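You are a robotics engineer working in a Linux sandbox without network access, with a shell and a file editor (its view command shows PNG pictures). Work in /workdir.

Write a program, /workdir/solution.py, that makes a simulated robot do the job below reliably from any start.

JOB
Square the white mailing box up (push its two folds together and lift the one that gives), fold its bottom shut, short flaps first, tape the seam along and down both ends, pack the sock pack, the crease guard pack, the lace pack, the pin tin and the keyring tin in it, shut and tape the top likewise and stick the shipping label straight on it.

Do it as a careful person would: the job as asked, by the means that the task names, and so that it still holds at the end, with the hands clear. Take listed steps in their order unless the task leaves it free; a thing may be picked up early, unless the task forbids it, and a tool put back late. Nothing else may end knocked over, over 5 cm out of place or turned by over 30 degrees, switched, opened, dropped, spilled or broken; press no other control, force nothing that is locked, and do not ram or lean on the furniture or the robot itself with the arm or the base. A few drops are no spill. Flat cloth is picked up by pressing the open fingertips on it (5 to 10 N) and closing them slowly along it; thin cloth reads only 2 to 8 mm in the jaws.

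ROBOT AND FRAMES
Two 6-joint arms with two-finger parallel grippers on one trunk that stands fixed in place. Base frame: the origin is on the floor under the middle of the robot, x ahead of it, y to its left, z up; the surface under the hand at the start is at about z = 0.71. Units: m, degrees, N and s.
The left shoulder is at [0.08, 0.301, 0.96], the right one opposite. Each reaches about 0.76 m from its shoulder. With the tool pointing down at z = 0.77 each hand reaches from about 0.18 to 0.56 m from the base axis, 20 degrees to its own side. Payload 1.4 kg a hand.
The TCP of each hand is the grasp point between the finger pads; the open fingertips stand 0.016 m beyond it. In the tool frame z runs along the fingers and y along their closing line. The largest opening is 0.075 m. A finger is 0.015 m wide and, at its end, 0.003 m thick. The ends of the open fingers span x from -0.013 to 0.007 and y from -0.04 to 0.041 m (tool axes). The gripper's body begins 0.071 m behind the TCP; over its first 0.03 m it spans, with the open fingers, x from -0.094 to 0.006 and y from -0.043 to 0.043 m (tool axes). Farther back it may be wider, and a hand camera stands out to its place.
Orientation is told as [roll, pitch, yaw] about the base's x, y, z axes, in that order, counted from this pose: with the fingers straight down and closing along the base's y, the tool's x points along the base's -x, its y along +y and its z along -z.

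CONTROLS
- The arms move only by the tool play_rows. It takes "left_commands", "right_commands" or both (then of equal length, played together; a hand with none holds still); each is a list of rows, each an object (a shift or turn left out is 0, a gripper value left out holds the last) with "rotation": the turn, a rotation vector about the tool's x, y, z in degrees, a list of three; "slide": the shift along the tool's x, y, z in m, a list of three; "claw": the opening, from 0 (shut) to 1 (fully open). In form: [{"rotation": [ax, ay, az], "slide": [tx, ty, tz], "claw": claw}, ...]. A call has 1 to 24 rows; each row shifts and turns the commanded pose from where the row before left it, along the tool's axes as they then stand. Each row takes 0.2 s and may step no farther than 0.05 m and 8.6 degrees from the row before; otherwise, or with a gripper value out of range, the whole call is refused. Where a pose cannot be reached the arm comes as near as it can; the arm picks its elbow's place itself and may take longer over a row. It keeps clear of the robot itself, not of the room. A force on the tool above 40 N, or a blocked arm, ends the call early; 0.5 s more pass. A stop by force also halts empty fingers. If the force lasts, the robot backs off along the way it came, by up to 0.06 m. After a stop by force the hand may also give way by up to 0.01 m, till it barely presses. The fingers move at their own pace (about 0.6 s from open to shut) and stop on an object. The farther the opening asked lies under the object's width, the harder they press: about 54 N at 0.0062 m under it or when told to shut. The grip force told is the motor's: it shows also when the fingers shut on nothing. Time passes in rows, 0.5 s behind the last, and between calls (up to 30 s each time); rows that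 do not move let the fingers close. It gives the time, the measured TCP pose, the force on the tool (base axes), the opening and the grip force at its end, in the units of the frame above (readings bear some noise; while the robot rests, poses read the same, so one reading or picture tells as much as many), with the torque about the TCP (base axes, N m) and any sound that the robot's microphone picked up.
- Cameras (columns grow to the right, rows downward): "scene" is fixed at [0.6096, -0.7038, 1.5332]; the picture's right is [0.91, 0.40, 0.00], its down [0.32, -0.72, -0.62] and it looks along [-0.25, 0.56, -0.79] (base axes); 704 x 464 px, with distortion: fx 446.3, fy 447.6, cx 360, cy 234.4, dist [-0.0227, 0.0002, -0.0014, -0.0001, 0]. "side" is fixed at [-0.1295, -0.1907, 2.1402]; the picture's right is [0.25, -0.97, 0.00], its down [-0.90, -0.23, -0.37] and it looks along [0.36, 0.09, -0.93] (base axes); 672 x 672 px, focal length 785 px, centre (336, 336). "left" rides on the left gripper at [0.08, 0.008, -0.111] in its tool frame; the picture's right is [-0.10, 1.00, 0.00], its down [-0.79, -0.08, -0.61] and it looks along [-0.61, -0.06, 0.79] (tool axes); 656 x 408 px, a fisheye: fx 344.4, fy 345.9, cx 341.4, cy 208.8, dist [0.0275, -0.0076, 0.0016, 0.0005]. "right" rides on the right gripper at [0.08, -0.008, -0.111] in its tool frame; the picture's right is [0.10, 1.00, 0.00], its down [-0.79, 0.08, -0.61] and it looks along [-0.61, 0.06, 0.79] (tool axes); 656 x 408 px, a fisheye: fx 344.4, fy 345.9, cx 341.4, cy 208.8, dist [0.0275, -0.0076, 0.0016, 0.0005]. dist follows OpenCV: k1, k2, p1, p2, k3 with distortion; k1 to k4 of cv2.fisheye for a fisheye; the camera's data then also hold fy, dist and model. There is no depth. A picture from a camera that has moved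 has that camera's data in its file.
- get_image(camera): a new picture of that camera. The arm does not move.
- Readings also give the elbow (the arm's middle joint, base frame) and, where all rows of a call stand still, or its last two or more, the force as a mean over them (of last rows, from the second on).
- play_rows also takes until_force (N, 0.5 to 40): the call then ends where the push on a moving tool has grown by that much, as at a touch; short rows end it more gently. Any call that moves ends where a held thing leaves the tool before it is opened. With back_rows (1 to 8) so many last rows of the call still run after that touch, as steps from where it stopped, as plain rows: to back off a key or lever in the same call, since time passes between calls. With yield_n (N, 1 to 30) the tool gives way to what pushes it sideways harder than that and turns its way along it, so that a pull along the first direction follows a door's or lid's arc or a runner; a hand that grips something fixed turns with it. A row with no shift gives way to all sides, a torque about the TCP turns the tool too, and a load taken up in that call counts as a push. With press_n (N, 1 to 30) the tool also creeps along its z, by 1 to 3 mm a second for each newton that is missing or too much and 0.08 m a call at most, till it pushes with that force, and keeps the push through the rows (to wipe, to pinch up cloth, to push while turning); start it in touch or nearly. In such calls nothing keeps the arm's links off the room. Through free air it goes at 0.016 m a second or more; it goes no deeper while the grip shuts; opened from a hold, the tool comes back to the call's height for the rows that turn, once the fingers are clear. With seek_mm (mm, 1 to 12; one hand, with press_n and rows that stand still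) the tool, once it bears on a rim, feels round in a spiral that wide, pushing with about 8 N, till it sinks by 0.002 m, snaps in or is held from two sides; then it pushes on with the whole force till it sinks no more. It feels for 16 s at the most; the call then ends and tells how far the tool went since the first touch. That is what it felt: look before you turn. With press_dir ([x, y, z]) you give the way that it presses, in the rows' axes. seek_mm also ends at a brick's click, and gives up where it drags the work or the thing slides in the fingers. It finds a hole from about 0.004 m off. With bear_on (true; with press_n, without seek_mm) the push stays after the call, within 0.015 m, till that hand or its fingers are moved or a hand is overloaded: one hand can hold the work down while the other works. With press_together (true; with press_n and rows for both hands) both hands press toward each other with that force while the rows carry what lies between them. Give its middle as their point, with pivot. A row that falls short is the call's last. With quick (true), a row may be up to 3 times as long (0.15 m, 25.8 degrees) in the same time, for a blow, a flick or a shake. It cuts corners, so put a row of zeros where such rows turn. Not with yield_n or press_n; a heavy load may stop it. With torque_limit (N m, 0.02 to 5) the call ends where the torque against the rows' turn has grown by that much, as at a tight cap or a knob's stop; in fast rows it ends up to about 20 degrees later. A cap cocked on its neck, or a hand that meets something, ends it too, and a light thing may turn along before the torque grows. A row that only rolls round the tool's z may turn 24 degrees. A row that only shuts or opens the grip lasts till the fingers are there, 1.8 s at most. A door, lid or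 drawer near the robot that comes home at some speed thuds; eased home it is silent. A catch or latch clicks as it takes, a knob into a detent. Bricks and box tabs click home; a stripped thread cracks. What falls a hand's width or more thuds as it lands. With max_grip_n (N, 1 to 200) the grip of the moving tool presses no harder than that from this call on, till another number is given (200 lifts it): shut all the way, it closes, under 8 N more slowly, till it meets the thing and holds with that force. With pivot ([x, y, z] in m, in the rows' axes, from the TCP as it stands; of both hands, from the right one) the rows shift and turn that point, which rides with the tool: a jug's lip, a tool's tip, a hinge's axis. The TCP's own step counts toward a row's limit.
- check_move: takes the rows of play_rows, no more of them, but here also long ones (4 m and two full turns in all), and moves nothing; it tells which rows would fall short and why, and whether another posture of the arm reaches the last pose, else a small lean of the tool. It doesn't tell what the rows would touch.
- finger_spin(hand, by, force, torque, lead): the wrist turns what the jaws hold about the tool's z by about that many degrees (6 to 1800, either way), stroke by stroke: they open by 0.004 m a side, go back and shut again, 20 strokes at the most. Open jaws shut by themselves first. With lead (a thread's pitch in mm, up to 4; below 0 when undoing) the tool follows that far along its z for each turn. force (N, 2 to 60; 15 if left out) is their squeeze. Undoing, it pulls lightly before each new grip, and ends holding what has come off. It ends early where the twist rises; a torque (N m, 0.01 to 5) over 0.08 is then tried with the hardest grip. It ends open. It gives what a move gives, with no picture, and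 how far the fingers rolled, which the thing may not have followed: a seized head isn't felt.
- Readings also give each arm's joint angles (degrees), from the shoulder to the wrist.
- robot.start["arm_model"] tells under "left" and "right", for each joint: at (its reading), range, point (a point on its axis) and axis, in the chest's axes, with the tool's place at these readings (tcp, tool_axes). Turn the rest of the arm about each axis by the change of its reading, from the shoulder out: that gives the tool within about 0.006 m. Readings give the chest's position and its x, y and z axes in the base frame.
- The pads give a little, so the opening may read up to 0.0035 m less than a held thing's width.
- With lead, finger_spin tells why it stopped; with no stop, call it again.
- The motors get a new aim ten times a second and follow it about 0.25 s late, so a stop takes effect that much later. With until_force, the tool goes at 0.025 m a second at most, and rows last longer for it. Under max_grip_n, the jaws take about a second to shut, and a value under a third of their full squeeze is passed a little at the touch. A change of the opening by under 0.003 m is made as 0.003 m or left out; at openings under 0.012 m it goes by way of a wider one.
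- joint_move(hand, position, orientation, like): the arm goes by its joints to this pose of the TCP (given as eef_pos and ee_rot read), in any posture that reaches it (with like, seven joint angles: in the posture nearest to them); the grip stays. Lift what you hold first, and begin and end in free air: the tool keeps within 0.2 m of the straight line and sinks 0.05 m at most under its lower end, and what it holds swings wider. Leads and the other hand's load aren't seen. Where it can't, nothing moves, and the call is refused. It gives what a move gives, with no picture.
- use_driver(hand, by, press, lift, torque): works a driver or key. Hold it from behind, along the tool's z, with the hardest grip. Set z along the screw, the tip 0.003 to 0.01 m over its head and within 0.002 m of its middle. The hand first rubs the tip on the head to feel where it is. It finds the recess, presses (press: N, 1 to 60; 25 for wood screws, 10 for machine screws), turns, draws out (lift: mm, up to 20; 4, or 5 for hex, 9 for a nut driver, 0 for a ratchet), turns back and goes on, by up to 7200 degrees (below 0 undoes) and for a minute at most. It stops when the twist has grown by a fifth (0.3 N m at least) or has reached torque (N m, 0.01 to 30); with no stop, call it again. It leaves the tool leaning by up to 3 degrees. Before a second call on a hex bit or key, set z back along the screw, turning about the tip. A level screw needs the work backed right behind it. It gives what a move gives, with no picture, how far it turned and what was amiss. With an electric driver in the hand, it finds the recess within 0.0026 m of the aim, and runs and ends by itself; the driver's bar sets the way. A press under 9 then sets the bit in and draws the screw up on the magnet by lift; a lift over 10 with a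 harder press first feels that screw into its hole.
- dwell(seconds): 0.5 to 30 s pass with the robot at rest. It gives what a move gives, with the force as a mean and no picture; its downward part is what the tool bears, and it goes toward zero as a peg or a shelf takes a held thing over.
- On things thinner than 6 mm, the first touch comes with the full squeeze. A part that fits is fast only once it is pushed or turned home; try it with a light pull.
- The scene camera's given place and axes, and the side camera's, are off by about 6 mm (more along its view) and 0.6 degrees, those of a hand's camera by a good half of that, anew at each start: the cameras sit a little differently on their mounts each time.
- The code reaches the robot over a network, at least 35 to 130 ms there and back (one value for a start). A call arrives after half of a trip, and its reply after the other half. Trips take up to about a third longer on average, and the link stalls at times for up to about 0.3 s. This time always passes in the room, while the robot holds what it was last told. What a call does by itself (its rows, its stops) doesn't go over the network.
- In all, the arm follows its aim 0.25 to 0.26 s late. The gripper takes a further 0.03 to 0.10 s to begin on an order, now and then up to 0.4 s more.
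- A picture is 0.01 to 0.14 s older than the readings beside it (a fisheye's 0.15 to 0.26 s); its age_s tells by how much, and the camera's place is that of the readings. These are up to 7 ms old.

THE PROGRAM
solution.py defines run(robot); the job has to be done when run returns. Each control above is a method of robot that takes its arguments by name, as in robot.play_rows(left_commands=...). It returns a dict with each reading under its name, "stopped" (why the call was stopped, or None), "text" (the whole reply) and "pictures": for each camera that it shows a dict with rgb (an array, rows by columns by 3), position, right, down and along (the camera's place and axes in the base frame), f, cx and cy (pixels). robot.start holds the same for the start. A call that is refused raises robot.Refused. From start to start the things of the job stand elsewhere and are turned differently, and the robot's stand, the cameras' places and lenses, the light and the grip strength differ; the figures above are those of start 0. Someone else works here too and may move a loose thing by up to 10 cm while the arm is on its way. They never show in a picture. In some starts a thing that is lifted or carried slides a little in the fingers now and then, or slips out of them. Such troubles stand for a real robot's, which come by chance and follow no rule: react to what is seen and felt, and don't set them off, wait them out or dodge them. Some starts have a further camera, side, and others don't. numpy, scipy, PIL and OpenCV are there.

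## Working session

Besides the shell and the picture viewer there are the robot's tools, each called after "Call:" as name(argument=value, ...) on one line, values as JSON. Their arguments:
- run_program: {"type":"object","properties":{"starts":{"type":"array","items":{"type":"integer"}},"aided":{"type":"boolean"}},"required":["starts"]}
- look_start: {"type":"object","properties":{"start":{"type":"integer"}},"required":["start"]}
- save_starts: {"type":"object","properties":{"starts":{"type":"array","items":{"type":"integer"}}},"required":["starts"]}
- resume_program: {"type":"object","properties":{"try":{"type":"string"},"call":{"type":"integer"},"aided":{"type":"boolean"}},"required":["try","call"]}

Start 0 reads:
time: 0.0
left_eef_pos: [0.331, 0.3233, 0.9827]
left_ee_rot: [0.7, -0.2, -1.2]
left_ft_force: [-0.2, 0.2, -0.6]
left_ft_torque: [0.0, 0.01, -0.04]
left_width: 0.075
left_grip_force: 0.0
left_joint angles: [-3.7, 9.2, 0.0, 93.9, 76.6, 90.7, -4.9]
left_elbow: [0.1221, 0.304, 1.221]
right_eef_pos: [0.2686, -0.0399, 0.9804]
right_ee_rot: [0.1, -0.2, 0.8]
right_ft_force: [-0.5, 0.3, -0.6]
right_ft_torque: [0.03, 0.0, -0.02]
right_width: 0.075
right_grip_force: 0.0
right_joint angles: [45.9, 20.0, 0.0, 80.9, 78.9, 90.1, 45.1]
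right_elbow: [0.1371, -0.2211, 1.2079]
chest position: [-0.0001, -0.0001, 0.9599]
chest axes: [[1.0, -0.0002, 0.0], [0.0002, 1.0, 0.0], [0.0, 0.0, 1.0]]
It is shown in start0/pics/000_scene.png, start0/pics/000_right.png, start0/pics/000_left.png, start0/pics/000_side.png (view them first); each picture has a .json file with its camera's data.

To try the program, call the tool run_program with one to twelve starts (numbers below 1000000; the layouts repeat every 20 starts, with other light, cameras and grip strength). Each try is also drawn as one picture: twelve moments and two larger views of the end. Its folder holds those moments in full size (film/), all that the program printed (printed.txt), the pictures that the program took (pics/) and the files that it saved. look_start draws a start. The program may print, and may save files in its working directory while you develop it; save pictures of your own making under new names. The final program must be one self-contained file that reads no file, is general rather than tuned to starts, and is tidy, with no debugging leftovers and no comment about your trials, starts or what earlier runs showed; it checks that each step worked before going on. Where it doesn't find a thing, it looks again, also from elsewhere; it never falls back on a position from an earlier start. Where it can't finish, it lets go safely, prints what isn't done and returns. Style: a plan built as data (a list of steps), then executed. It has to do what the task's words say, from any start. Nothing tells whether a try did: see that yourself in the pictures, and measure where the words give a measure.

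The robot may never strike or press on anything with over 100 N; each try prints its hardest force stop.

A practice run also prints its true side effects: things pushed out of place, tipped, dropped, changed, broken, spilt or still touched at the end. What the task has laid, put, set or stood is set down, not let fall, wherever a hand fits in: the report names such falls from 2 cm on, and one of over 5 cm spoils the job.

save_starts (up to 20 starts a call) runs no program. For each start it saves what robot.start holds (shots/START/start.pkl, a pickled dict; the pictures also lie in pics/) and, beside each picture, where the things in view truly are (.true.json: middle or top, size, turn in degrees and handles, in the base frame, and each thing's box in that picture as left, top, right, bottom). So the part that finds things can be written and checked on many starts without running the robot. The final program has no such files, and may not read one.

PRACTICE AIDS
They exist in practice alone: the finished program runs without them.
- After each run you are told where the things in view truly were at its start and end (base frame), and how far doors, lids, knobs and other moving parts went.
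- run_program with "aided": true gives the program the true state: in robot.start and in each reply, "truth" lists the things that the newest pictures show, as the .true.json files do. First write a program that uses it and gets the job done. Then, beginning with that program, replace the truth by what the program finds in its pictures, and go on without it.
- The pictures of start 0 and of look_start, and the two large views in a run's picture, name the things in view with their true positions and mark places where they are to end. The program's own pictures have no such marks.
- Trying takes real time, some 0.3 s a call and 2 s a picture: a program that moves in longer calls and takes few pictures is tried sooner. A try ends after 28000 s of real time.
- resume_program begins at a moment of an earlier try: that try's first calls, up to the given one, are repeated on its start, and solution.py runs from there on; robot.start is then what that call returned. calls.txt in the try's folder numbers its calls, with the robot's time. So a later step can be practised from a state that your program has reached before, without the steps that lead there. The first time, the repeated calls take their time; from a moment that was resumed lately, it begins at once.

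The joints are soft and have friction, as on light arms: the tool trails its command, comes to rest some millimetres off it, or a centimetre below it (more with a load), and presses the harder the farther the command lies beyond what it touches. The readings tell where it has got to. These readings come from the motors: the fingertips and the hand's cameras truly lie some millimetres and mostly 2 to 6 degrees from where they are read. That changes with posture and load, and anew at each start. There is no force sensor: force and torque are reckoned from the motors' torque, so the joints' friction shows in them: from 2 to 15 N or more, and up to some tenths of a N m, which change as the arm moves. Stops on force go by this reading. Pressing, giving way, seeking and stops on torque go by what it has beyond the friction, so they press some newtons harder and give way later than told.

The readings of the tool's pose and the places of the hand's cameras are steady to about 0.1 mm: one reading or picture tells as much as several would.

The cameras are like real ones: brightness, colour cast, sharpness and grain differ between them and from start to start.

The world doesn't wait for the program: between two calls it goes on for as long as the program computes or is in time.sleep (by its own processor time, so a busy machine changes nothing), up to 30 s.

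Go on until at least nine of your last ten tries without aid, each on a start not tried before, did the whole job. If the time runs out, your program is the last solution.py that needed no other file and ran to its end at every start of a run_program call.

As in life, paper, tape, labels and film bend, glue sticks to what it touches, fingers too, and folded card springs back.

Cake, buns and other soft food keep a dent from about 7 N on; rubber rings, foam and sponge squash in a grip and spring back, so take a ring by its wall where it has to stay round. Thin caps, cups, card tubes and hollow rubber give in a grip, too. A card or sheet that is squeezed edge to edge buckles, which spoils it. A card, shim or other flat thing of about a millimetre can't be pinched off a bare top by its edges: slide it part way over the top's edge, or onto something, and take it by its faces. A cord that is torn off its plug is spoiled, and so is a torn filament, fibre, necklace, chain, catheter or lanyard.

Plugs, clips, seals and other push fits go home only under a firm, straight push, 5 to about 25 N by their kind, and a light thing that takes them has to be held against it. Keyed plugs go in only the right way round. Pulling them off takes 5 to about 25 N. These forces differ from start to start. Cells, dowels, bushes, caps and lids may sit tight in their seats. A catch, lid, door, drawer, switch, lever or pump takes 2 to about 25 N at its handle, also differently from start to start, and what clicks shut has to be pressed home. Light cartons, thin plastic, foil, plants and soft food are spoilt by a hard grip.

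```bash
cd /workdir; ls -laR . | head -50; nproc; free -g; python3 -c "import cv2, numpy, scipy; print(cv2.__version__, numpy.__version__, scipy.__version__)"
```

```text
.:
total 16
drwxr-xr-x  4 agent agent 4096 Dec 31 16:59 .
drwxr-xr-x 22 root  root  4096 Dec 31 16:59 ..
drwxr-xr-x  2 agent agent 4096 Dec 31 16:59 pics
drwxr-xr-x  3 agent agent 4096 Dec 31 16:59 start0

./pics:
total 8
drwxr-xr-x 2 agent agent 4096 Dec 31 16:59 .
drwxr-xr-x 4 agent agent 4096 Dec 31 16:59 ..

./start0:
total 12
drwxr-xr-x 3 agent agent 4096 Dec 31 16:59 .
drwxr-xr-x 4 agent agent 4096 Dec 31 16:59 ..
drwxr-xr-x 2 agent agent 4096 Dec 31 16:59 pics

./start0/pics:
total 2028
drwxr-xr-x 2 agent agent   4096 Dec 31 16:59 .
drwxr-xr-x 3 agent agent   4096 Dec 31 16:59 ..
-rw-r--r-- 1 agent agent    273 Jan  1  1970 000_left.json
-rw-r--r-- 1 agent agent 346720 Jan  1  1970 000_left.png
-rw-r--r-- 1 agent agent    272 Jan  1  1970 000_right.json
-rw-r--r-- 1 agent agent 388164 Jan  1  1970 000_right.png
-rw-r--r-- 1 agent agent    278 Jan  1  1970 000_scene.json
-rw-r--r-- 1 agent agent 553392 Jan  1  1970 000_scene.png
-rw-r--r-- 1 agent agent    200 Jan  1  1970 000_side.json
-rw-r--r-- 1 agent agent 754798 Jan  1  1970 000_side.png
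2
               total        used        free      shared  buff/cache   available
Mem:               3           0           3           0           0           3
Swap:              0           0           0
4.12.0 2.3.5 1.16.1
```

View /workdir/start0/pics/000_scene.png

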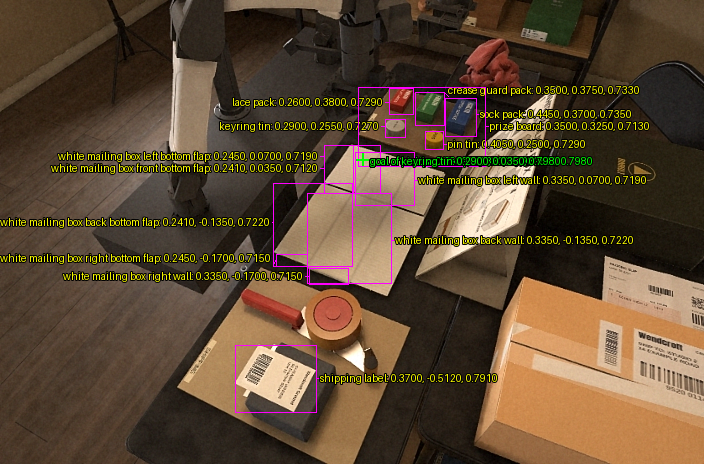

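View /workdir/start0/pics/000_side.png

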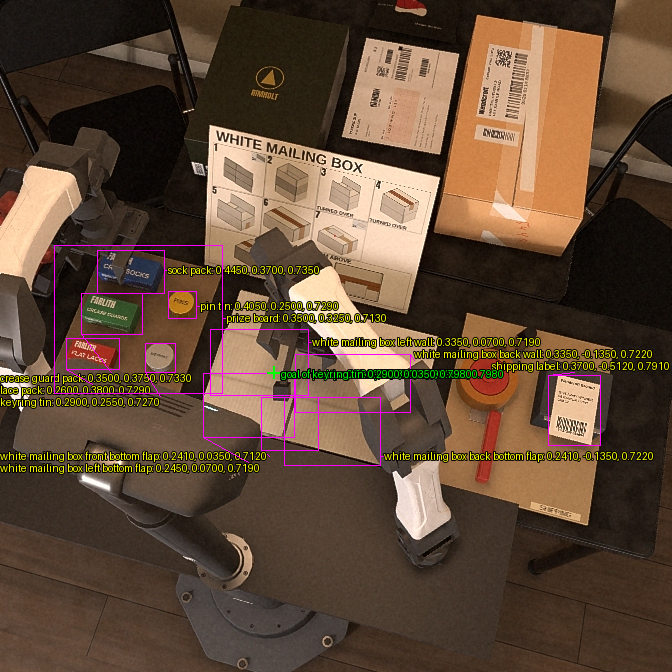

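View /workdir/start0/pics/000_left.png

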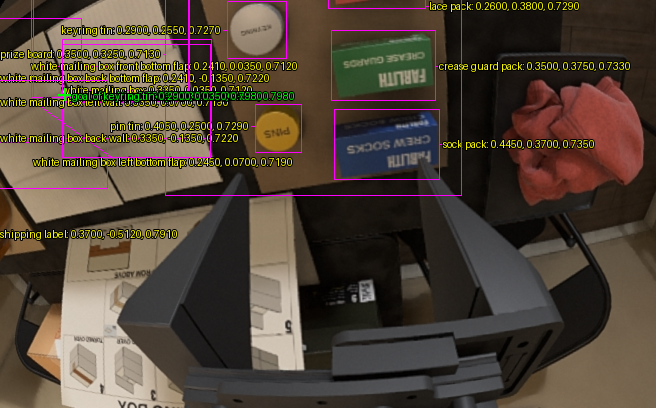

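View /workdir/start0/pics/000_right.png

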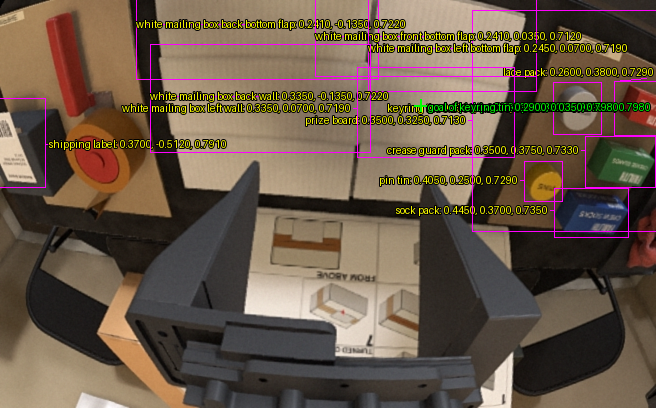

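Call:
save_starts(starts=[0,1,2,3,4,5,6,7,8,9,10,11,12,13,14,15,16,17,18,19])

```text
shots/0: start.pkl, pics/000_scene.true.json, pics/000_right.true.json, pics/000_left.true.json, pics/000_side.true.json
shots/1: start.pkl, pics/000_scene.true.json, pics/000_right.true.json, pics/000_left.true.json, pics/000_side.true.json
shots/2: start.pkl, pics/000_scene.true.json, pics/000_right.true.json, pics/000_left.true.json, pics/000_side.true.json
shots/3: start.pkl, pics/000_scene.true.json, pics/000_right.true.json, pics/000_left.true.json, pics/000_side.true.json
shots/4: start.pkl, pics/000_scene.true.json, pics/000_right.true.json, pics/000_left.true.json, pics/000_side.true.json
shots/5: start.pkl, pics/000_scene.true.json, pics/000_right.true.json, pics/000_left.true.json, pics/000_side.true.json
shots/6: start.pkl, pics/000_scene.true.json, pics/000_right.true.json, pics/000_left.true.json, pics/000_side.true.json
shots/7: start.pkl, pics/000_scene.true.json, pics/000_right.true.json, pics/000_left.true.json, pics/000_side.true.json
shots/8: start.pkl, pics/000_scene.true.json, pics/000_right.true.json, pics/000_left.true.json, pics/000_side.true.json
shots/9: start.pkl, pics/000_scene.true.json, pics/000_right.true.json, pics/000_left.true.json, pics/000_side.true.json
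shots/10: start.pkl, pics/000_scene.true.json, pics/000_right.true.json, pics/000_left.true.json, pics/000_side.true.json
shots/11: start.pkl, pics/000_scene.true.json, pics/000_right.true.json, pics/000_left.true.json, pics/000_side.true.json
shots/12: start.pkl, pics/000_scene.true.json, pics/000_right.true.json, pics/000_left.true.json, pics/000_side.true.json
shots/13: start.pkl, pics/000_scene.true.json, pics/000_right.true.json, pics/000_left.true.json, pics/000_side.true.json
shots/14: start.pkl, pics/000_scene.true.json, pics/000_right.true.json, pics/000_left.true.json, pics/000_side.true.json
shots/15: start.pkl, pics/000_scene.true.json, pics/000_right.true.json, pics/000_left.true.json, pics/000_side.true.json
shots/16: start.pkl, pics/000_scene.true.json, pics/000_right.true.json, pics/000_left.true.json, pics/000_side.true.json
shots/17: start.pkl, pics/000_scene.true.json, pics/000_right.true.json, pics/000_left.true.json, pics/000_side.true.json
shots/18: start.pkl, pics/000_scene.true.json, pics/000_right.true.json, pics/000_left.true.json, pics/000_side.true.json
shots/19: start.pkl, pics/000_scene.true.json, pics/000_right.true.json, pics/000_left.true.json, pics/000_side.true.json
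```

```bash
cd /workdir; cat start0/pics/*.json; ls -R shots | head -40
```

```text
{"position": [0.2498, 0.3306, 1.0933], "right": [0.1177, 0.9929, 0.0135], "down": [0.7817, -0.101, 0.6155], "along": [0.6125, -0.0619, -0.7881], "f": 344.4, "cx": 341.4, "cy": 208.8, "fy": 345.9, "dist": [0.0275, -0.0076, 0.0016, 0.0005], "model": "fisheye", "age_s": 0.23}{"position": [0.1874, -0.0492, 1.0905], "right": [-0.1119, 0.9937, 0.0018], "down": [0.7821, 0.087, 0.617], "along": [0.6129, 0.0705, -0.787], "f": 344.4, "cx": 341.4, "cy": 208.8, "fy": 345.9, "dist": [0.0275, -0.0076, 0.0016, 0.0005], "model": "fisheye", "age_s": 0.215}{"position": [0.6096, -0.7038, 1.5332], "right": [0.9146, 0.4043, 0.0], "down": [0.3183, -0.7201, -0.6165], "along": [-0.2492, 0.5639, -0.7873], "f": 446.3, "cx": 360.0, "cy": 234.4, "fy": 447.6, "dist": [-0.0227, 0.0002, -0.0014, -0.0001, 0], "model": "radial", "age_s": 0.092}{"position": [-0.1295, -0.1907, 2.1402], "right": [0.2513, -0.9679, 0.0], "down": [-0.8997, -0.2336, -0.3687], "along": [0.3569, 0.0927, -0.9295], "f": 784.8, "cx": 336.0, "cy": 336.0, "age_s": 0.097}shots:
0
1
10
11
12
13
14
15
16
17
18
19
2
3
4
5
6
7
8
9

shots/0:
pics
start.pkl

shots/0/pics:
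000_left.json
000_left.png
000_left.true.json
000_right.json
000_right.png
000_right.true.json
000_scene.json
000_scene.png
000_scene.true.json
000_side.json
000_side.png
000_side.true.json
```

```bash
cd /workdir; cat shots/0/pics/000_scene.true.json | python3 -m json.tool --compact | sed 's/},/},\n/g'; python3 -c "
import pickle
s=pickle.load(open('shots/0/start.pkl','rb'))
for k,v in s.items():
    if k=='pictures':
        for c,p in v.items(): print(c,{a:(b if a!='rgb' else b.shape) for a,b in p.items()})
    else: print(k,v)
"
```

```text
{"time_s":0.0,"things":[{"name":"white mailing box","centre":[0.335,0.035,0.712],"size":[0.24,0.101,0.004],"yaw":-90.0,"tilt":0,"foot_top_z":[0.71,0.713]},
{"name":"sock pack","centre":[0.445,0.37,0.735],"size":[0.115,0.052,0.038],"yaw":-90.0,"tilt":0,"foot_top_z":[0.716,0.754],"box":[445,98,476,136]},
{"name":"white mailing box inside","top":[0.29,0.035,0.798],"size":[0.228,0.158],"yaw":-90.0},
{"name":"crease guard pack","centre":[0.35,0.375,0.733],"size":[0.1,0.05,0.034],"yaw":-90.0,"tilt":0,"foot_top_z":[0.716,0.75],"box":[415,92,444,125]},
{"name":"lace pack","centre":[0.26,0.38,0.729],"size":[0.085,0.042,0.026],"yaw":-90.0,"tilt":0,"foot_top_z":[0.716,0.742],"box":[389,88,413,114]},
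{"name":"pin tin","centre":[0.405,0.25,0.729],"size":[0.05,0.05,0.026],"yaw":-90.0,"tilt":0,"foot_top_z":[0.716,0.742],"box":[425,131,443,149]},
{"name":"keyring tin","centre":[0.29,0.255,0.727],"size":[0.054,0.054,0.022],"yaw":-90.0,"tilt":0,"foot_top_z":[0.716,0.738],"box":[385,119,405,137]},
{"name":"shipping label","centre":[0.37,-0.512,0.791],"size":[0.076,0.114,0.0],"yaw":-90.0,"tilt":0,"foot_top_z":[0.79,0.792],"box":[235,345,316,412]},
{"name":"prize board","centre":[0.35,0.325,0.713],"size":[0.25,0.3,0.006],"yaw":-90.0,"tilt":0,"foot_top_z":[0.71,0.716],"box":[358,87,485,166]},
{"name":"white mailing box back bottom flap","centre":[0.241,-0.135,0.722],"handles":[[0.206,-0.174,0.722]],"moves":"turns","axis":[0.0,-1.0,0.0],"pivot":[0.284,-0.135,0.722],"now":0.0,"shut_open":[90.0,0.0],"box":[273,183,352,266]},
{"name":"white mailing box front bottom flap","centre":[0.241,0.035,0.712],"handles":[[0.206,0.074,0.712]],"moves":"turns","axis":[0.0,1.0,0.0],"pivot":[0.284,0.035,0.712],"now":0.0,"shut_open":[90.0,0.0],"box":[324,145,353,193]},
{"name":"white mailing box left bottom flap","centre":[0.245,0.07,0.719],"handles":[[0.21,0.043,0.72]],"moves":"turns","axis":[0.0,-1.0,0.03],"pivot":[0.288,0.07,0.719],"now":0.0,"shut_open":[90.0,0.0],"box":[324,145,380,193]},
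{"name":"white mailing box back wall","centre":[0.335,-0.135,0.722],"moves":"turns","axis":[-1.0,0.0,0.0],"pivot":[0.335,-0.255,0.72],"now":178.0,"shut_open":[90.0,0.0],"box":[307,193,391,283]},
{"name":"white mailing box left wall","centre":[0.335,0.07,0.719],"moves":"turns","axis":[-1.0,0.0,0.0],"pivot":[0.335,-0.015,0.72],"now":2.0,"shut_open":[90.0,0.0],"box":[355,152,414,205]},
{"name":"white mailing box right bottom flap","centre":[0.245,-0.17,0.715],"handles":[[0.21,-0.143,0.714]],"moves":"turns","axis":[0.0,1.0,-0.03],"pivot":[0.288,-0.17,0.715],"now":-0.0,"shut_open":[90.0,0.0],"box":[276,254,307,266]},
{"name":"white mailing box right wall","centre":[0.335,-0.17,0.715],"moves":"turns","axis":[-1.0,0.0,0.0],"pivot":[0.335,-0.085,0.713],"now":2.0,"shut_open":[90.0,0.0],"box":[309,268,348,284]}]}
stopped None
text time: 0.0
left_eef_pos: [0.331, 0.3233, 0.9827]
left_ee_rot: [0.7, -0.2, -1.2]
left_ft_force: [-0.2, 0.2, -0.6]
left_ft_torque: [0.0, 0.01, -0.04]
left_width: 0.075
left_grip_force: 0.0
left_joint angles: [-3.7, 9.2, 0.0, 93.9, 76.6, 90.7, -4.9]
left_elbow: [0.1221, 0.304, 1.221]
right_eef_pos: [0.2686, -0.0399, 0.9804]
right_ee_rot: [0.1, -0.2, 0.8]
right_ft_force: [-0.5, 0.3, -0.6]
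right_ft_torque: [0.03, 0.0, -0.02]
right_width: 0.075
right_grip_force: 0.0
right_joint angles: [45.9, 20.0, 0.0, 80.9, 78.9, 90.1, 45.1]
right_elbow: [0.1371, -0.2211, 1.2079]
chest position: [-0.0001, -0.0001, 0.9599]
chest axes: [[1.0, -0.0002, 0.0], [0.0002, 1.0, 0.0], [0.0, 0.0, 1.0]]
time 0.0
left_eef_pos [0.331, 0.3233, 0.9827]
left_ee_rot [0.7, -0.2, -1.2]
left_ft_force [-0.2, 0.2, -0.6]
left_ft_torque [0.0, 0.01, -0.04]
left_width 0.075
left_grip_force 0.0
left_joint angles [-3.7, 9.2, 0.0, 93.9, 76.6, 90.7, -4.9]
left_elbow [0.1221, 0.304, 1.221]
right_eef_pos [0.2686, -0.0399, 0.9804]
right_ee_rot [0.1, -0.2, 0.8]
right_ft_force [-0.5, 0.3, -0.6]
right_ft_torque [0.03, 0.0, -0.02]
right_width 0.075
right_grip_force 0.0
right_joint angles [45.9, 20.0, 0.0, 80.9, 78.9, 90.1, 45.1]
right_elbow [0.1371, -0.2211, 1.2079]
chest position [-0.0001, -0.0001, 0.9599]
chest axes [[1.0, -0.0002, 0.0], [0.0002, 1.0, 0.0], [0.0, 0.0, 1.0]]
scene {'position': array([ 0.6096, -0.7038,  1.5332]), 'right': array([0.9146, 0.4043, 0.    ]), 'down': array([ 0.3183, -0.7201, -0.6165]), 'along': array([-0.2492,  0.5639, -0.7873]), 'f': 446.3, 'cx': 360.0, 'cy': 234.4, 'fy': 447.6, 'dist': array([-0.0227,  0.0002, -0.0014, -0.0001,  0.    ]), 'model': 'radial', 'age_s': 0.092, 'rgb': (464, 704, 3)}
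right {'position': array([ 0.1874, -0.0492,  1.0905]), 'right': array([-0.1119,  0.9937,  0.0018]), 'down': array([0.7821, 0.087 , 0.617 ]), 'along': array([ 0.6129,  0.0705, -0.787 ]), 'f': 344.4, 'cx': 341.4, 'cy': 208.8, 'fy': 345.9, 'dist': array([ 0.0275, -0.0076,  0.0016,  0.0005]), 'model': 'fisheye', 'age_s': 0.215, 'rgb': (408, 656, 3)}
left {'position': array([0.2498, 0.3306, 1.0933]), 'right': array([0.1177, 0.9929, 0.0135]), 'down': array([ 0.7817, -0.101 ,  0.6155]), 'along': array([ 0.6125, -0.0619, -0.7881]), 'f': 344.4, 'cx': 341.4, 'cy': 208.8, 'fy': 345.9, 'dist': array([ 0.0275, -0.0076,  0.0016,  0.0005]), 'model': 'fisheye', 'age_s': 0.23, 'rgb': (408, 656, 3)}
side {'position': array([-0.1295, -0.1907,  2.1402]), 'right': array([ 0.2513, -0.9679,  0.    ]), 'down': array([-0.8997, -0.2336, -0.3687]), 'along': array([ 0.3569,  0.0927, -0.9295]), 'f': 784.8, 'cx': 336.0, 'cy': 336.0, 'age_s': 0.097, 'rgb': (672, 672, 3)}
arm_model {'left': {'at': [-3.69, 9.24, 0.0, 93.95, 76.56, 90.73, -4.87], 'range': [[-148.0, 173.0], [-88.0, 118.0], [0.0, 0.0], [2.0, 175.0], [-88.0, 88.0], [2.0, 178.0], [-118.0, 118.0]], 'point': [[0.06, 0.3, -0.0409], [0.08, 0.3013, 0.0], [0.08, 0.3013, 0.0], [0.1223, 0.304, 0.2606], [0.374, 0.3202, 0.2631], [0.4137, 0.3228, 0.1893], [0.3744, 0.3207, 0.1538]], 'axis': [[0.0, 0.0, -1.0], [-0.0644, 0.9979, 0.0], [0.0, 0.0, 0.0], [-0.0644, 0.9979, 0.0], [-0.0644, 0.9979, 0.0], [0.9979, 0.0644, 0.0044], [-0.0036, -0.013, 0.9999]], 'slides': [False, False, False, False, False, False, False], 'tcp': [0.3309, 0.3233, 0.0227], 'tool_axes': [[-0.9998, 0.0204, -0.0033], [0.0204, 0.9997, 0.013], [0.0036, 0.013, -0.9999]]}, 'right': {'at': [45.93, 19.95, 0.0, 80.92, 78.87, 90.05, 45.12], 'range': [[-148.0, 173.0], [-88.0, 118.0], [0.0, 0.0],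 [2.0, 175.0], [-88.0, 88.0], [2.0, 178.0], [-118.0, 118.0]], 'point': [[0.06, -0.3, -0.0409], [0.0739, -0.2856, 0.0], [0.0739, -0.2856, 0.0], [0.1366, -0.2209, 0.2481], [0.3118, -0.0399, 0.2608], [0.3395, -0.0113, 0.187], [0.3122, -0.0396, 0.1515]], 'axis': [[0.0, 0.0, 1.0], [-0.7184, 0.6956, 0.0], [0.0, 0.0, 0.0], [-0.7184, 0.6956, 0.0], [-0.7184, 0.6956, 0.0], [-0.6956, -0.7184, -0.0043], [0.0037, 0.0025, -1.0]], 'slides': [False, False, False, False, False, False, False], 'tcp': [0.2687, -0.0399, 0.0204], 'tool_axes': [[-0.9999, -0.014, -0.0037], [-0.0141, 0.9999, 0.0024], [0.0037, 0.0025, -1.0]]}}
```

View /workdir/shots/0/pics/000_side.png

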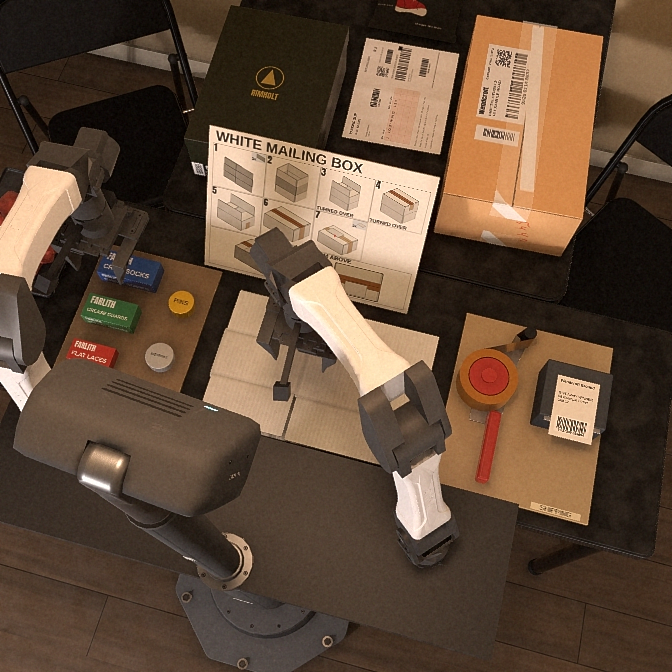

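```bash
cd /workdir; mkdir -p tools view; cat > tools/mont.py <<'E'
import sys, cv2, numpy as np
def mont(files, out, cols=3, scale=1.0, label=True):
    ims=[]
    for f in files:
        im=cv2.imread(f) if isinstance(f,str) else f
        if im is None: continue
        im=cv2.resize(im,None,fx=scale,fy=scale,interpolation=cv2.INTER_AREA if scale<1 else cv2.INTER_CUBIC)
        if label and isinstance(f,str): cv2.putText(im,'/'.join(f.split('/')[-3:]),(4,14),0,0.45,(0,255,255),1)
        ims.append(im)
    h=max(i.shape[0] for i in ims); w=max(i.shape[1] for i in ims)
    rows=(len(ims)+cols-1)//cols
    M=np.zeros((rows*h,cols*w,3),np.uint8)
    for k,i in enumerate(ims):
        M[(k//cols)*h:(k//cols)*h+i.shape[0],(k%cols)*w:(k%cols)*w+i.shape[1]]=i
    cv2.imwrite(out,M)
if __name__=='__main__':
    mont(sys.argv[4:],sys.argv[1],int(sys.argv[2]),float(sys.argv[3]))
E
python3 tools/mont.py view/a.png 3 0.75 shots/{0,1,2,3,4,5,6,7,8}/pics/000_scene.png
python3 - <<'E'
import json,pickle,glob
for s in range(20):
    T={}
    for f in glob.glob(f'shots/{s}/pics/*.true.json'):
        for t in json.load(open(f))['things']: T[t['name']]=t
    st=pickle.load(open(f'shots/{s}/start.pkl','rb'))
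    print(s, list(st['pictures']), st['left_eef_pos'], st['right_eef_pos'], st['pictures']['scene']['position'], st['chest position'])
    for n,t in T.items():
        if 'flap' in n or 'wall' in n or 'inside' in n: continue
        print('    ',n,t.get('centre'),t.get('size'),t.get('yaw'))
E
```

```text
0 ['scene', 'right', 'left', 'side'] [0.331, 0.3233, 0.9827] [0.2686, -0.0399, 0.9804] [ 0.6096 -0.7038  1.5332] [-0.0001, -0.0001, 0.9599]
     white mailing box [0.335, 0.035, 0.712] [0.24, 0.101, 0.004] -90.0
     sock pack [0.445, 0.37, 0.735] [0.115, 0.052, 0.038] -90.0
     crease guard pack [0.35, 0.375, 0.733] [0.1, 0.05, 0.034] -90.0
     lace pack [0.26, 0.38, 0.729] [0.085, 0.042, 0.026] -90.0
     pin tin [0.405, 0.25, 0.729] [0.05, 0.05, 0.026] -90.0
     keyring tin [0.29, 0.255, 0.727] [0.054, 0.054, 0.022] -90.0
     shipping label [0.37, -0.512, 0.791] [0.076, 0.114, 0.0] -90.0
     prize board [0.35, 0.325, 0.713] [0.25, 0.3, 0.006] -90.0
1 ['scene', 'right', 'left', 'side'] [0.3108, 0.2465, 0.97] [0.2694, -0.0441, 0.9317] [ 0.9763 -0.2352  1.5695] [0.0001, 0.0, 0.9602]
     white mailing box [0.339, -0.001, 0.712] [0.24, 0.101, 0.004] -105.0
     sock pack [0.431, 0.329, 0.735] [0.115, 0.052, 0.038] -93.0
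     crease guard pack [0.336, 0.339, 0.733] [0.1, 0.05, 0.034] -93.0
     lace pack [0.246, 0.348, 0.729] [0.085, 0.042, 0.026] -93.0
     pin tin [0.385, 0.211, 0.729] [0.05, 0.05, 0.026] -93.0
     keyring tin [0.271, 0.221, 0.727] [0.054, 0.054, 0.022] -93.0
     shipping label [0.363, -0.593, 0.791] [0.076, 0.114, 0.0] -88.0
     prize board [0.334, 0.289, 0.713] [0.25, 0.3, 0.006] -93.0
2 ['scene', 'right', 'left', 'side'] [0.2581, 0.2945, 0.9979] [0.2671, 0.0397, 0.9539] [0.5515 0.7522 1.4194] [-0.0, -0.0001, 0.96]
     white mailing box [0.308, 0.094, 0.712] [0.24, 0.101, 0.004] -96.0
     sock pack [0.445, 0.42, 0.735] [0.115, 0.052, 0.038] -90.0
     crease guard pack [0.35, 0.425, 0.733] [0.1, 0.05, 0.034] -90.0
     lace pack [0.26, 0.43, 0.729] [0.085, 0.042, 0.026] -90.0
     pin tin [0.405, 0.3, 0.729] [0.05, 0.05, 0.026] -90.0
     keyring tin [0.29, 0.305, 0.727] [0.054, 0.054, 0.022] -90.0
     shipping label [0.37, -0.462, 0.791] [0.076, 0.114, 0.0] -90.0
3 ['scene', 'right', 'left', 'side'] [0.3472, 0.19, 0.9315] [0.2579, -0.0832, 0.9927] [ 0.5742 -0.7917  1.5623] [0.0002, 0.0001, 0.96]
     white mailing box [0.485, -0.015, 0.712] [0.24, 0.101, 0.004] -90.0
     sock pack [0.385, 0.258, 0.735] [0.115, 0.052, 0.038] 95.0
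     crease guard pack [0.48, 0.262, 0.733] [0.1, 0.05, 0.034] 95.0
     lace pack [0.57, 0.265, 0.729] [0.085, 0.042, 0.026] 95.0
     pin tin [0.413, 0.382, 0.729] [0.05, 0.05, 0.026] 95.0
     keyring tin [0.528, 0.387, 0.727] [0.054, 0.054, 0.022] 95.0
     shipping label [0.52, -0.562, 0.791] [0.076, 0.114, 0.0] -90.0
     prize board [0.475, 0.312, 0.713] [0.25, 0.3, 0.006] 95.0
4 ['scene', 'right', 'left', 'side'] [0.2952, 0.3576, 0.9309] [0.2692, 0.0113, 0.9329] [ 0.8596 -0.3253  1.5947] [0.0, -0.0, 0.9601]
     white mailing box [0.319, 0.042, 0.712] [0.24, 0.101, 0.004] -88.0
     sock pack [0.445, 0.42, 0.735] [0.115, 0.052, 0.038] -90.0
     crease guard pack [0.35, 0.425, 0.733] [0.1, 0.05, 0.034] -90.0
     lace pack [0.26, 0.43, 0.729] [0.085, 0.042, 0.026] -90.0
     pin tin [0.405, 0.3, 0.729] [0.05, 0.05, 0.026] -90.0
     keyring tin [0.29, 0.305, 0.727] [0.054, 0.054, 0.022] -90.0
     shipping label [0.382, -0.465, 0.791] [0.076, 0.114, 0.0] -88.0
     prize board [0.35, 0.375, 0.713] [0.25, 0.3, 0.006] -90.0
5 ['scene', 'right', 'left', 'side'] [0.3569, 0.1707, 0.9529] [0.2933, -0.1579, 0.9972] [ 1.0182 -0.033   1.5079] [0.0, -0.0002, 0.9602]
     white mailing box [0.338, -0.109, 0.712] [0.24, 0.101, 0.004] -89.0
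     sock pack [0.445, 0.27, 0.735] [0.115, 0.052, 0.038] -90.0
     crease guard pack [0.35, 0.275, 0.733] [0.1, 0.05, 0.034] -90.0
     lace pack [0.26, 0.28, 0.729] [0.085, 0.042, 0.026] -90.0
     pin tin [0.405, 0.15, 0.729] [0.05, 0.05, 0.026] -90.0
     keyring tin [0.29, 0.155, 0.727] [0.054, 0.054, 0.022] -90.0
     shipping label [0.377, -0.627, 0.791] [0.076, 0.114, 0.0] -92.0
     prize board [0.35, 0.225, 0.713] [0.25, 0.3, 0.006] -90.0
6 ['scene', 'right', 'left', 'side'] [0.3396, 0.3501, 0.9836] [0.2695, 0.0325, 0.933] [0.8007 0.5176 1.6409] [0.0002, -0.0001, 0.9598]
     white mailing box [0.389, 0.144, 0.712] [0.24, 0.101, 0.004] -84.0
     sock pack [0.517, 0.465, 0.735] [0.115, 0.052, 0.038] -94.0
     crease guard pack [0.422, 0.477, 0.733] [0.1, 0.05, 0.034] -94.0
     lace pack [0.333, 0.488, 0.729] [0.085, 0.042, 0.026] -94.0
     pin tin [0.469, 0.348, 0.729] [0.05, 0.05, 0.026] -94.0
     keyring tin [0.355, 0.361, 0.727] [0.054, 0.054, 0.022] -94.0
     shipping label [0.483, -0.506, 0.791] [0.076, 0.114, 0.0] -90.0
     prize board [0.419, 0.427, 0.713] [0.25, 0.3, 0.006] -94.0
7 ['scene', 'right', 'left', 'side'] [0.333, 0.5217, 0.9342] [0.3218, -0.526, 0.9339] [0.722  0.6225 1.6249] [-0.0001, 0.0001, 0.9599]
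     white mailing box [0.465, -0.11, 0.712] [0.24, 0.101, 0.004] -87.0
     sock pack [0.507, 0.147, 0.735] [0.115, 0.052, 0.038] 179.0
     crease guard pack [0.513, 0.242, 0.733] [0.1, 0.05, 0.034] 179.0
     lace pack [0.519, 0.332, 0.729] [0.085, 0.042, 0.026] 179.0
     pin tin [0.387, 0.189, 0.729] [0.05, 0.05, 0.026] 179.0
     keyring tin [0.394, 0.304, 0.727] [0.054, 0.054, 0.022] 179.0
     shipping label [0.51, -0.62, 0.791] [0.076, 0.114, 0.0] -90.0
     red tape gun [0.502, -0.473, 0.745] [0.307, 0.125, 0.058] 0.0
     tan work board [0.504, -0.548, 0.713] [0.29, 0.35, 0.006] -90.0
     label feeder [0.536, -0.62, 0.753] [0.12, 0.118, 0.075] -90.0
     red t-shirt [0.624, 0.529, 0.75] None None
8 ['scene', 'right', 'left', 'side'] [0.2378, 0.3125, 0.9973] [0.2698, 0.0101, 0.9326] [0.8972 0.4057 1.5236] [0.0001, -0.0, 0.9599]
     white mailing box [0.338, 0.072, 0.712] [0.24, 0.101, 0.004] -81.0
     sock pack [0.424, 0.424, 0.735] [0.115, 0.052, 0.038] -89.0
     crease guard pack [0.329, 0.428, 0.733] [0.1, 0.05, 0.034] -89.0
     lace pack [0.239, 0.432, 0.729] [0.085, 0.042, 0.026] -89.0
     pin tin [0.386, 0.304, 0.729] [0.05, 0.05, 0.026] -89.0
     keyring tin [0.271, 0.307, 0.727] [0.054, 0.054, 0.022] -89.0
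     shipping label [0.37, -0.507, 0.791] [0.076, 0.114, 0.0] -86.0
9 ['scene', 'right', 'left', 'side'] [0.3297, 0.3289, 1.0063] [0.3865, -0.4262, 0.9241] [0.9699 0.5842 1.4179] [-0.0001, 0.0001, 0.96]
     white mailing box [0.442, 0.037, 0.712] [0.24, 0.101, 0.004] -102.0
     sock pack [0.379, 0.488, 0.735] [0.115, 0.052, 0.038] -3.0
     crease guard pack [0.368, 0.393, 0.733] [0.1, 0.05, 0.034] -3.0
     lace pack [0.358, 0.303, 0.729] [0.085, 0.042, 0.026] -3.0
     pin tin [0.496, 0.44, 0.729] [0.05, 0.05, 0.026] -3.0
     keyring tin [0.484, 0.326, 0.727] [0.054, 0.054, 0.022] -3.0
     shipping label [0.47, -0.479, 0.791] [0.076, 0.114, 0.0] -94.0
     label feeder [0.496, -0.481, 0.753] [0.12, 0.118, 0.075] -94.0
     tan work board [0.47, -0.407, 0.713] [0.29, 0.35, 0.006] -94.0
     red tape gun [0.474, -0.332, 0.745] [0.307, 0.125, 0.058] -4.0
     prize board [0.418, 0.39, 0.713] [0.25, 0.3, 0.006] -3.0
10 ['scene', 'right', 'left', 'side'] [0.2582, 0.4699, 1.0101] [0.2622, -0.0819, 1.0173] [ 0.0433 -0.9048  1.5129] [0.0001, -0.0, 0.96]
     white mailing box [0.381, -0.056, 0.712] [0.24, 0.101, 0.004] -95.0
     sock pack [0.495, 0.27, 0.735] [0.115, 0.052, 0.038] -90.0
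     crease guard pack [0.4, 0.275, 0.733] [0.1, 0.05, 0.034] -90.0
     lace pack [0.31, 0.28, 0.729] [0.085, 0.042, 0.026] -90.0
     pin tin [0.455, 0.15, 0.729] [0.05, 0.05, 0.026] -90.0
     keyring tin [0.34, 0.155, 0.727] [0.054, 0.054, 0.022] -90.0
     shipping label [0.425, -0.643, 0.791] [0.076, 0.114, 0.0] -92.0
11 ['scene', 'right', 'left', 'side'] [0.2678, 0.5797, 0.9307] [0.2696, -0.0501, 0.9836] [ 0.112  -0.664   1.6453] [-0.0, 0.0001, 0.9602]
     white mailing box [0.458, 0.039, 0.712] [0.24, 0.101, 0.004] -82.0
     sock pack [0.595, 0.37, 0.735] [0.115, 0.052, 0.038] -90.0
     crease guard pack [0.5, 0.375, 0.733] [0.1, 0.05, 0.034] -90.0
     lace pack [0.41, 0.38, 0.729] [0.085, 0.042, 0.026] -90.0
     pin tin [0.555, 0.25, 0.729] [0.05, 0.05, 0.026] -90.0
     keyring tin [0.44, 0.255, 0.727] [0.054, 0.054, 0.022] -90.0
     shipping label [0.537, -0.521, 0.791] [0.076, 0.114, 0.0] -83.0
     red t-shirt [0.624, 0.629, 0.75] None None
12 ['scene', 'right', 'left', 'side'] [0.2544, 0.3489, 0.9301] [0.2701, 0.0202, 0.9595] [0.0221 0.0024 1.4831] [-0.0001, -0.0001, 0.9599]
     white mailing box [0.231, 0.14, 0.712] [0.24, 0.101, 0.004] -80.0
     sock pack [0.395, 0.47, 0.735] [0.115, 0.052, 0.038] -90.0
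     crease guard pack [0.3, 0.475, 0.733] [0.1, 0.05, 0.034] -90.0
     lace pack [0.21, 0.48, 0.729] [0.085, 0.042, 0.026] -90.0
     pin tin [0.355, 0.35, 0.729] [0.05, 0.05, 0.026] -90.0
     keyring tin [0.24, 0.355, 0.727] [0.054, 0.054, 0.022] -90.0
     shipping label [0.311, -0.44, 0.791] [0.076, 0.114, 0.0] -90.0
     prize board [0.3, 0.425, 0.713] [0.25, 0.3, 0.006] -90.0
13 ['scene', 'right', 'left', 'side'] [0.3705, 0.1384, 0.9332] [0.3428, -0.1946, 0.932] [0.8817 0.4372 1.3807] [-0.0002, -0.0002, 0.9601]
     white mailing box [0.365, -0.097, 0.712] [0.24, 0.101, 0.004] -89.0
     sock pack [0.429, 0.28, 0.735] [0.115, 0.052, 0.038] -86.0
     crease guard pack [0.333, 0.279, 0.733] [0.1, 0.05, 0.034] -86.0
     lace pack [0.243, 0.278, 0.729] [0.085, 0.042, 0.026] -86.0
     pin tin [0.396, 0.158, 0.729] [0.05, 0.05, 0.026] -86.0
     keyring tin [0.281, 0.155, 0.727] [0.054, 0.054, 0.022] -86.0
     shipping label [0.382, -0.624, 0.791] [0.076, 0.114, 0.0] -85.0
     prize board [0.337, 0.229, 0.713] [0.25, 0.3, 0.006] -86.0
14 ['scene', 'right', 'left', 'side'] [0.3402, 0.2036, 0.9317] [0.2649, -0.0622, 0.9875] [ 1.0074 -0.1477  1.5266] [0.0001, -0.0, 0.9601]
     white mailing box [0.294, 0.008, 0.712] [0.24, 0.101, 0.004] -96.0
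     sock pack [0.445, 0.32, 0.735] [0.115, 0.052, 0.038] -90.0
     crease guard pack [0.35, 0.325, 0.733] [0.1, 0.05, 0.034] -90.0
     lace pack [0.26, 0.33, 0.729] [0.085, 0.042, 0.026] -90.0
     pin tin [0.405, 0.2, 0.729] [0.05, 0.05, 0.026] -90.0
     keyring tin [0.29, 0.205, 0.727] [0.054, 0.054, 0.022] -90.0
     shipping label [0.361, -0.589, 0.791] [0.076, 0.114, 0.0] -89.0
     prize board [0.35, 0.275, 0.713] [0.25, 0.3, 0.006] -90.0
15 ['scene', 'right', 'left', 'side'] [0.2446, 0.4796, 0.9607] [0.3089, -0.1245, 0.9705] [-0.0988 -0.8021  1.3969] [0.0001, -0.0, 0.9601]
     white mailing box [0.433, -0.039, 0.712] [0.24, 0.101, 0.004] -100.0
     sock pack [0.332, 0.197, 0.735] [0.115, 0.052, 0.038] 95.0
     crease guard pack [0.427, 0.201, 0.733] [0.1, 0.05, 0.034] 95.0
     lace pack [0.517, 0.205, 0.729] [0.085, 0.042, 0.026] 95.0
     pin tin [0.36, 0.32, 0.729] [0.05, 0.05, 0.026] 95.0
     keyring tin [0.475, 0.326, 0.727] [0.054, 0.054, 0.022] 95.0
     shipping label [0.467, -0.559, 0.791] [0.076, 0.114, 0.0] -96.0
16 ['scene', 'right', 'left', 'side'] [0.2806, 0.2772, 1.0044] [0.4009, -0.3857, 0.9248] [-0.1683 -0.4666  1.6247] [0.0002, 0.0001, 0.9599]
     white mailing box [0.335, 0.085, 0.712] [0.24, 0.101, 0.004] -90.0
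     sock pack [0.445, 0.42, 0.735] [0.115, 0.052, 0.038] -90.0
     crease guard pack [0.35, 0.425, 0.733] [0.1, 0.05, 0.034] -90.0
     lace pack [0.26, 0.43, 0.729] [0.085, 0.042, 0.026] -90.0
     pin tin [0.405, 0.3, 0.729] [0.05, 0.05, 0.026] -90.0
     keyring tin [0.29, 0.305, 0.727] [0.054, 0.054, 0.022] -90.0
     shipping label [0.37, -0.462, 0.791] [0.076, 0.114, 0.0] -90.0
     label feeder [0.396, -0.462, 0.753] [0.12, 0.118, 0.075] -90.0
     red tape gun [0.363, -0.315, 0.745] [0.307, 0.125, 0.058] 0.0
     tan work board [0.365, -0.39, 0.713] [0.29, 0.35, 0.006] -90.0
     prize board [0.35, 0.375, 0.713] [0.25, 0.3, 0.006] -90.0
17 ['scene', 'right', 'left', 'side'] [0.332, 0.2737, 0.9981] [0.3855, -0.431, 0.9305] [0.9899 0.3951 1.5648] [0.0001, -0.0002, 0.9601]
     white mailing box [0.481, 0.078, 0.712] [0.24, 0.101, 0.004] -84.0
     sock pack [0.595, 0.42, 0.735] [0.115, 0.052, 0.038] -90.0
     crease guard pack [0.5, 0.425, 0.733] [0.1, 0.05, 0.034] -90.0
     lace pack [0.41, 0.43, 0.729] [0.085, 0.042, 0.026] -90.0
     pin tin [0.555, 0.3, 0.729] [0.05, 0.05, 0.026] -90.0
     keyring tin [0.44, 0.305, 0.727] [0.054, 0.054, 0.022] -90.0
     shipping label [0.524, -0.465, 0.791] [0.076, 0.114, 0.0] -95.0
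     label feeder [0.55, -0.467, 0.753] [0.12, 0.118, 0.075] -95.0
     tan work board [0.526, -0.393, 0.713] [0.29, 0.35, 0.006] -95.0
     red tape gun [0.531, -0.318, 0.745] [0.307, 0.125, 0.058] -5.0
     prize board [0.5, 0.375, 0.713] [0.25, 0.3, 0.006] -90.0
18 ['scene', 'right', 'left', 'side'] [0.2844, 0.4454, 0.9856] [0.271, 0.0172, 0.9324] [0.9757 0.441  1.4826] [0.0001, -0.0002, 0.9599]
     white mailing box [0.385, 0.135, 0.712] [0.24, 0.101, 0.004] -90.0
     sock pack [0.495, 0.47, 0.735] [0.115, 0.052, 0.038] -90.0
     crease guard pack [0.4, 0.475, 0.733] [0.1, 0.05, 0.034] -90.0
     lace pack [0.31, 0.48, 0.729] [0.085, 0.042, 0.026] -90.0
     pin tin [0.455, 0.35, 0.729] [0.05, 0.05, 0.026] -90.0
     keyring tin [0.34, 0.355, 0.727] [0.054, 0.054, 0.022] -90.0
     shipping label [0.42, -0.412, 0.791] [0.076, 0.114, 0.0] -90.0
     prize board [0.4, 0.425, 0.713] [0.25, 0.3, 0.006] -90.0
19 ['scene', 'right', 'left', 'side'] [0.2686, 0.2866, 1.0054] [0.33, 0.0239, 0.9333] [0.9887 0.0822 1.5925] [-0.0, 0.0001, 0.9599]
     white mailing box [0.385, 0.135, 0.712] [0.24, 0.101, 0.004] -90.0
     sock pack [0.495, 0.47, 0.735] [0.115, 0.052, 0.038] -90.0
     crease guard pack [0.4, 0.475, 0.733] [0.1, 0.05, 0.034] -90.0
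     lace pack [0.31, 0.48, 0.729] [0.085, 0.042, 0.026] -90.0
     pin tin [0.455, 0.35, 0.729] [0.05, 0.05, 0.026] -90.0
     keyring tin [0.34, 0.355, 0.727] [0.054, 0.054, 0.022] -90.0
     shipping label [0.42, -0.412, 0.791] [0.076, 0.114, 0.0] -90.0
```

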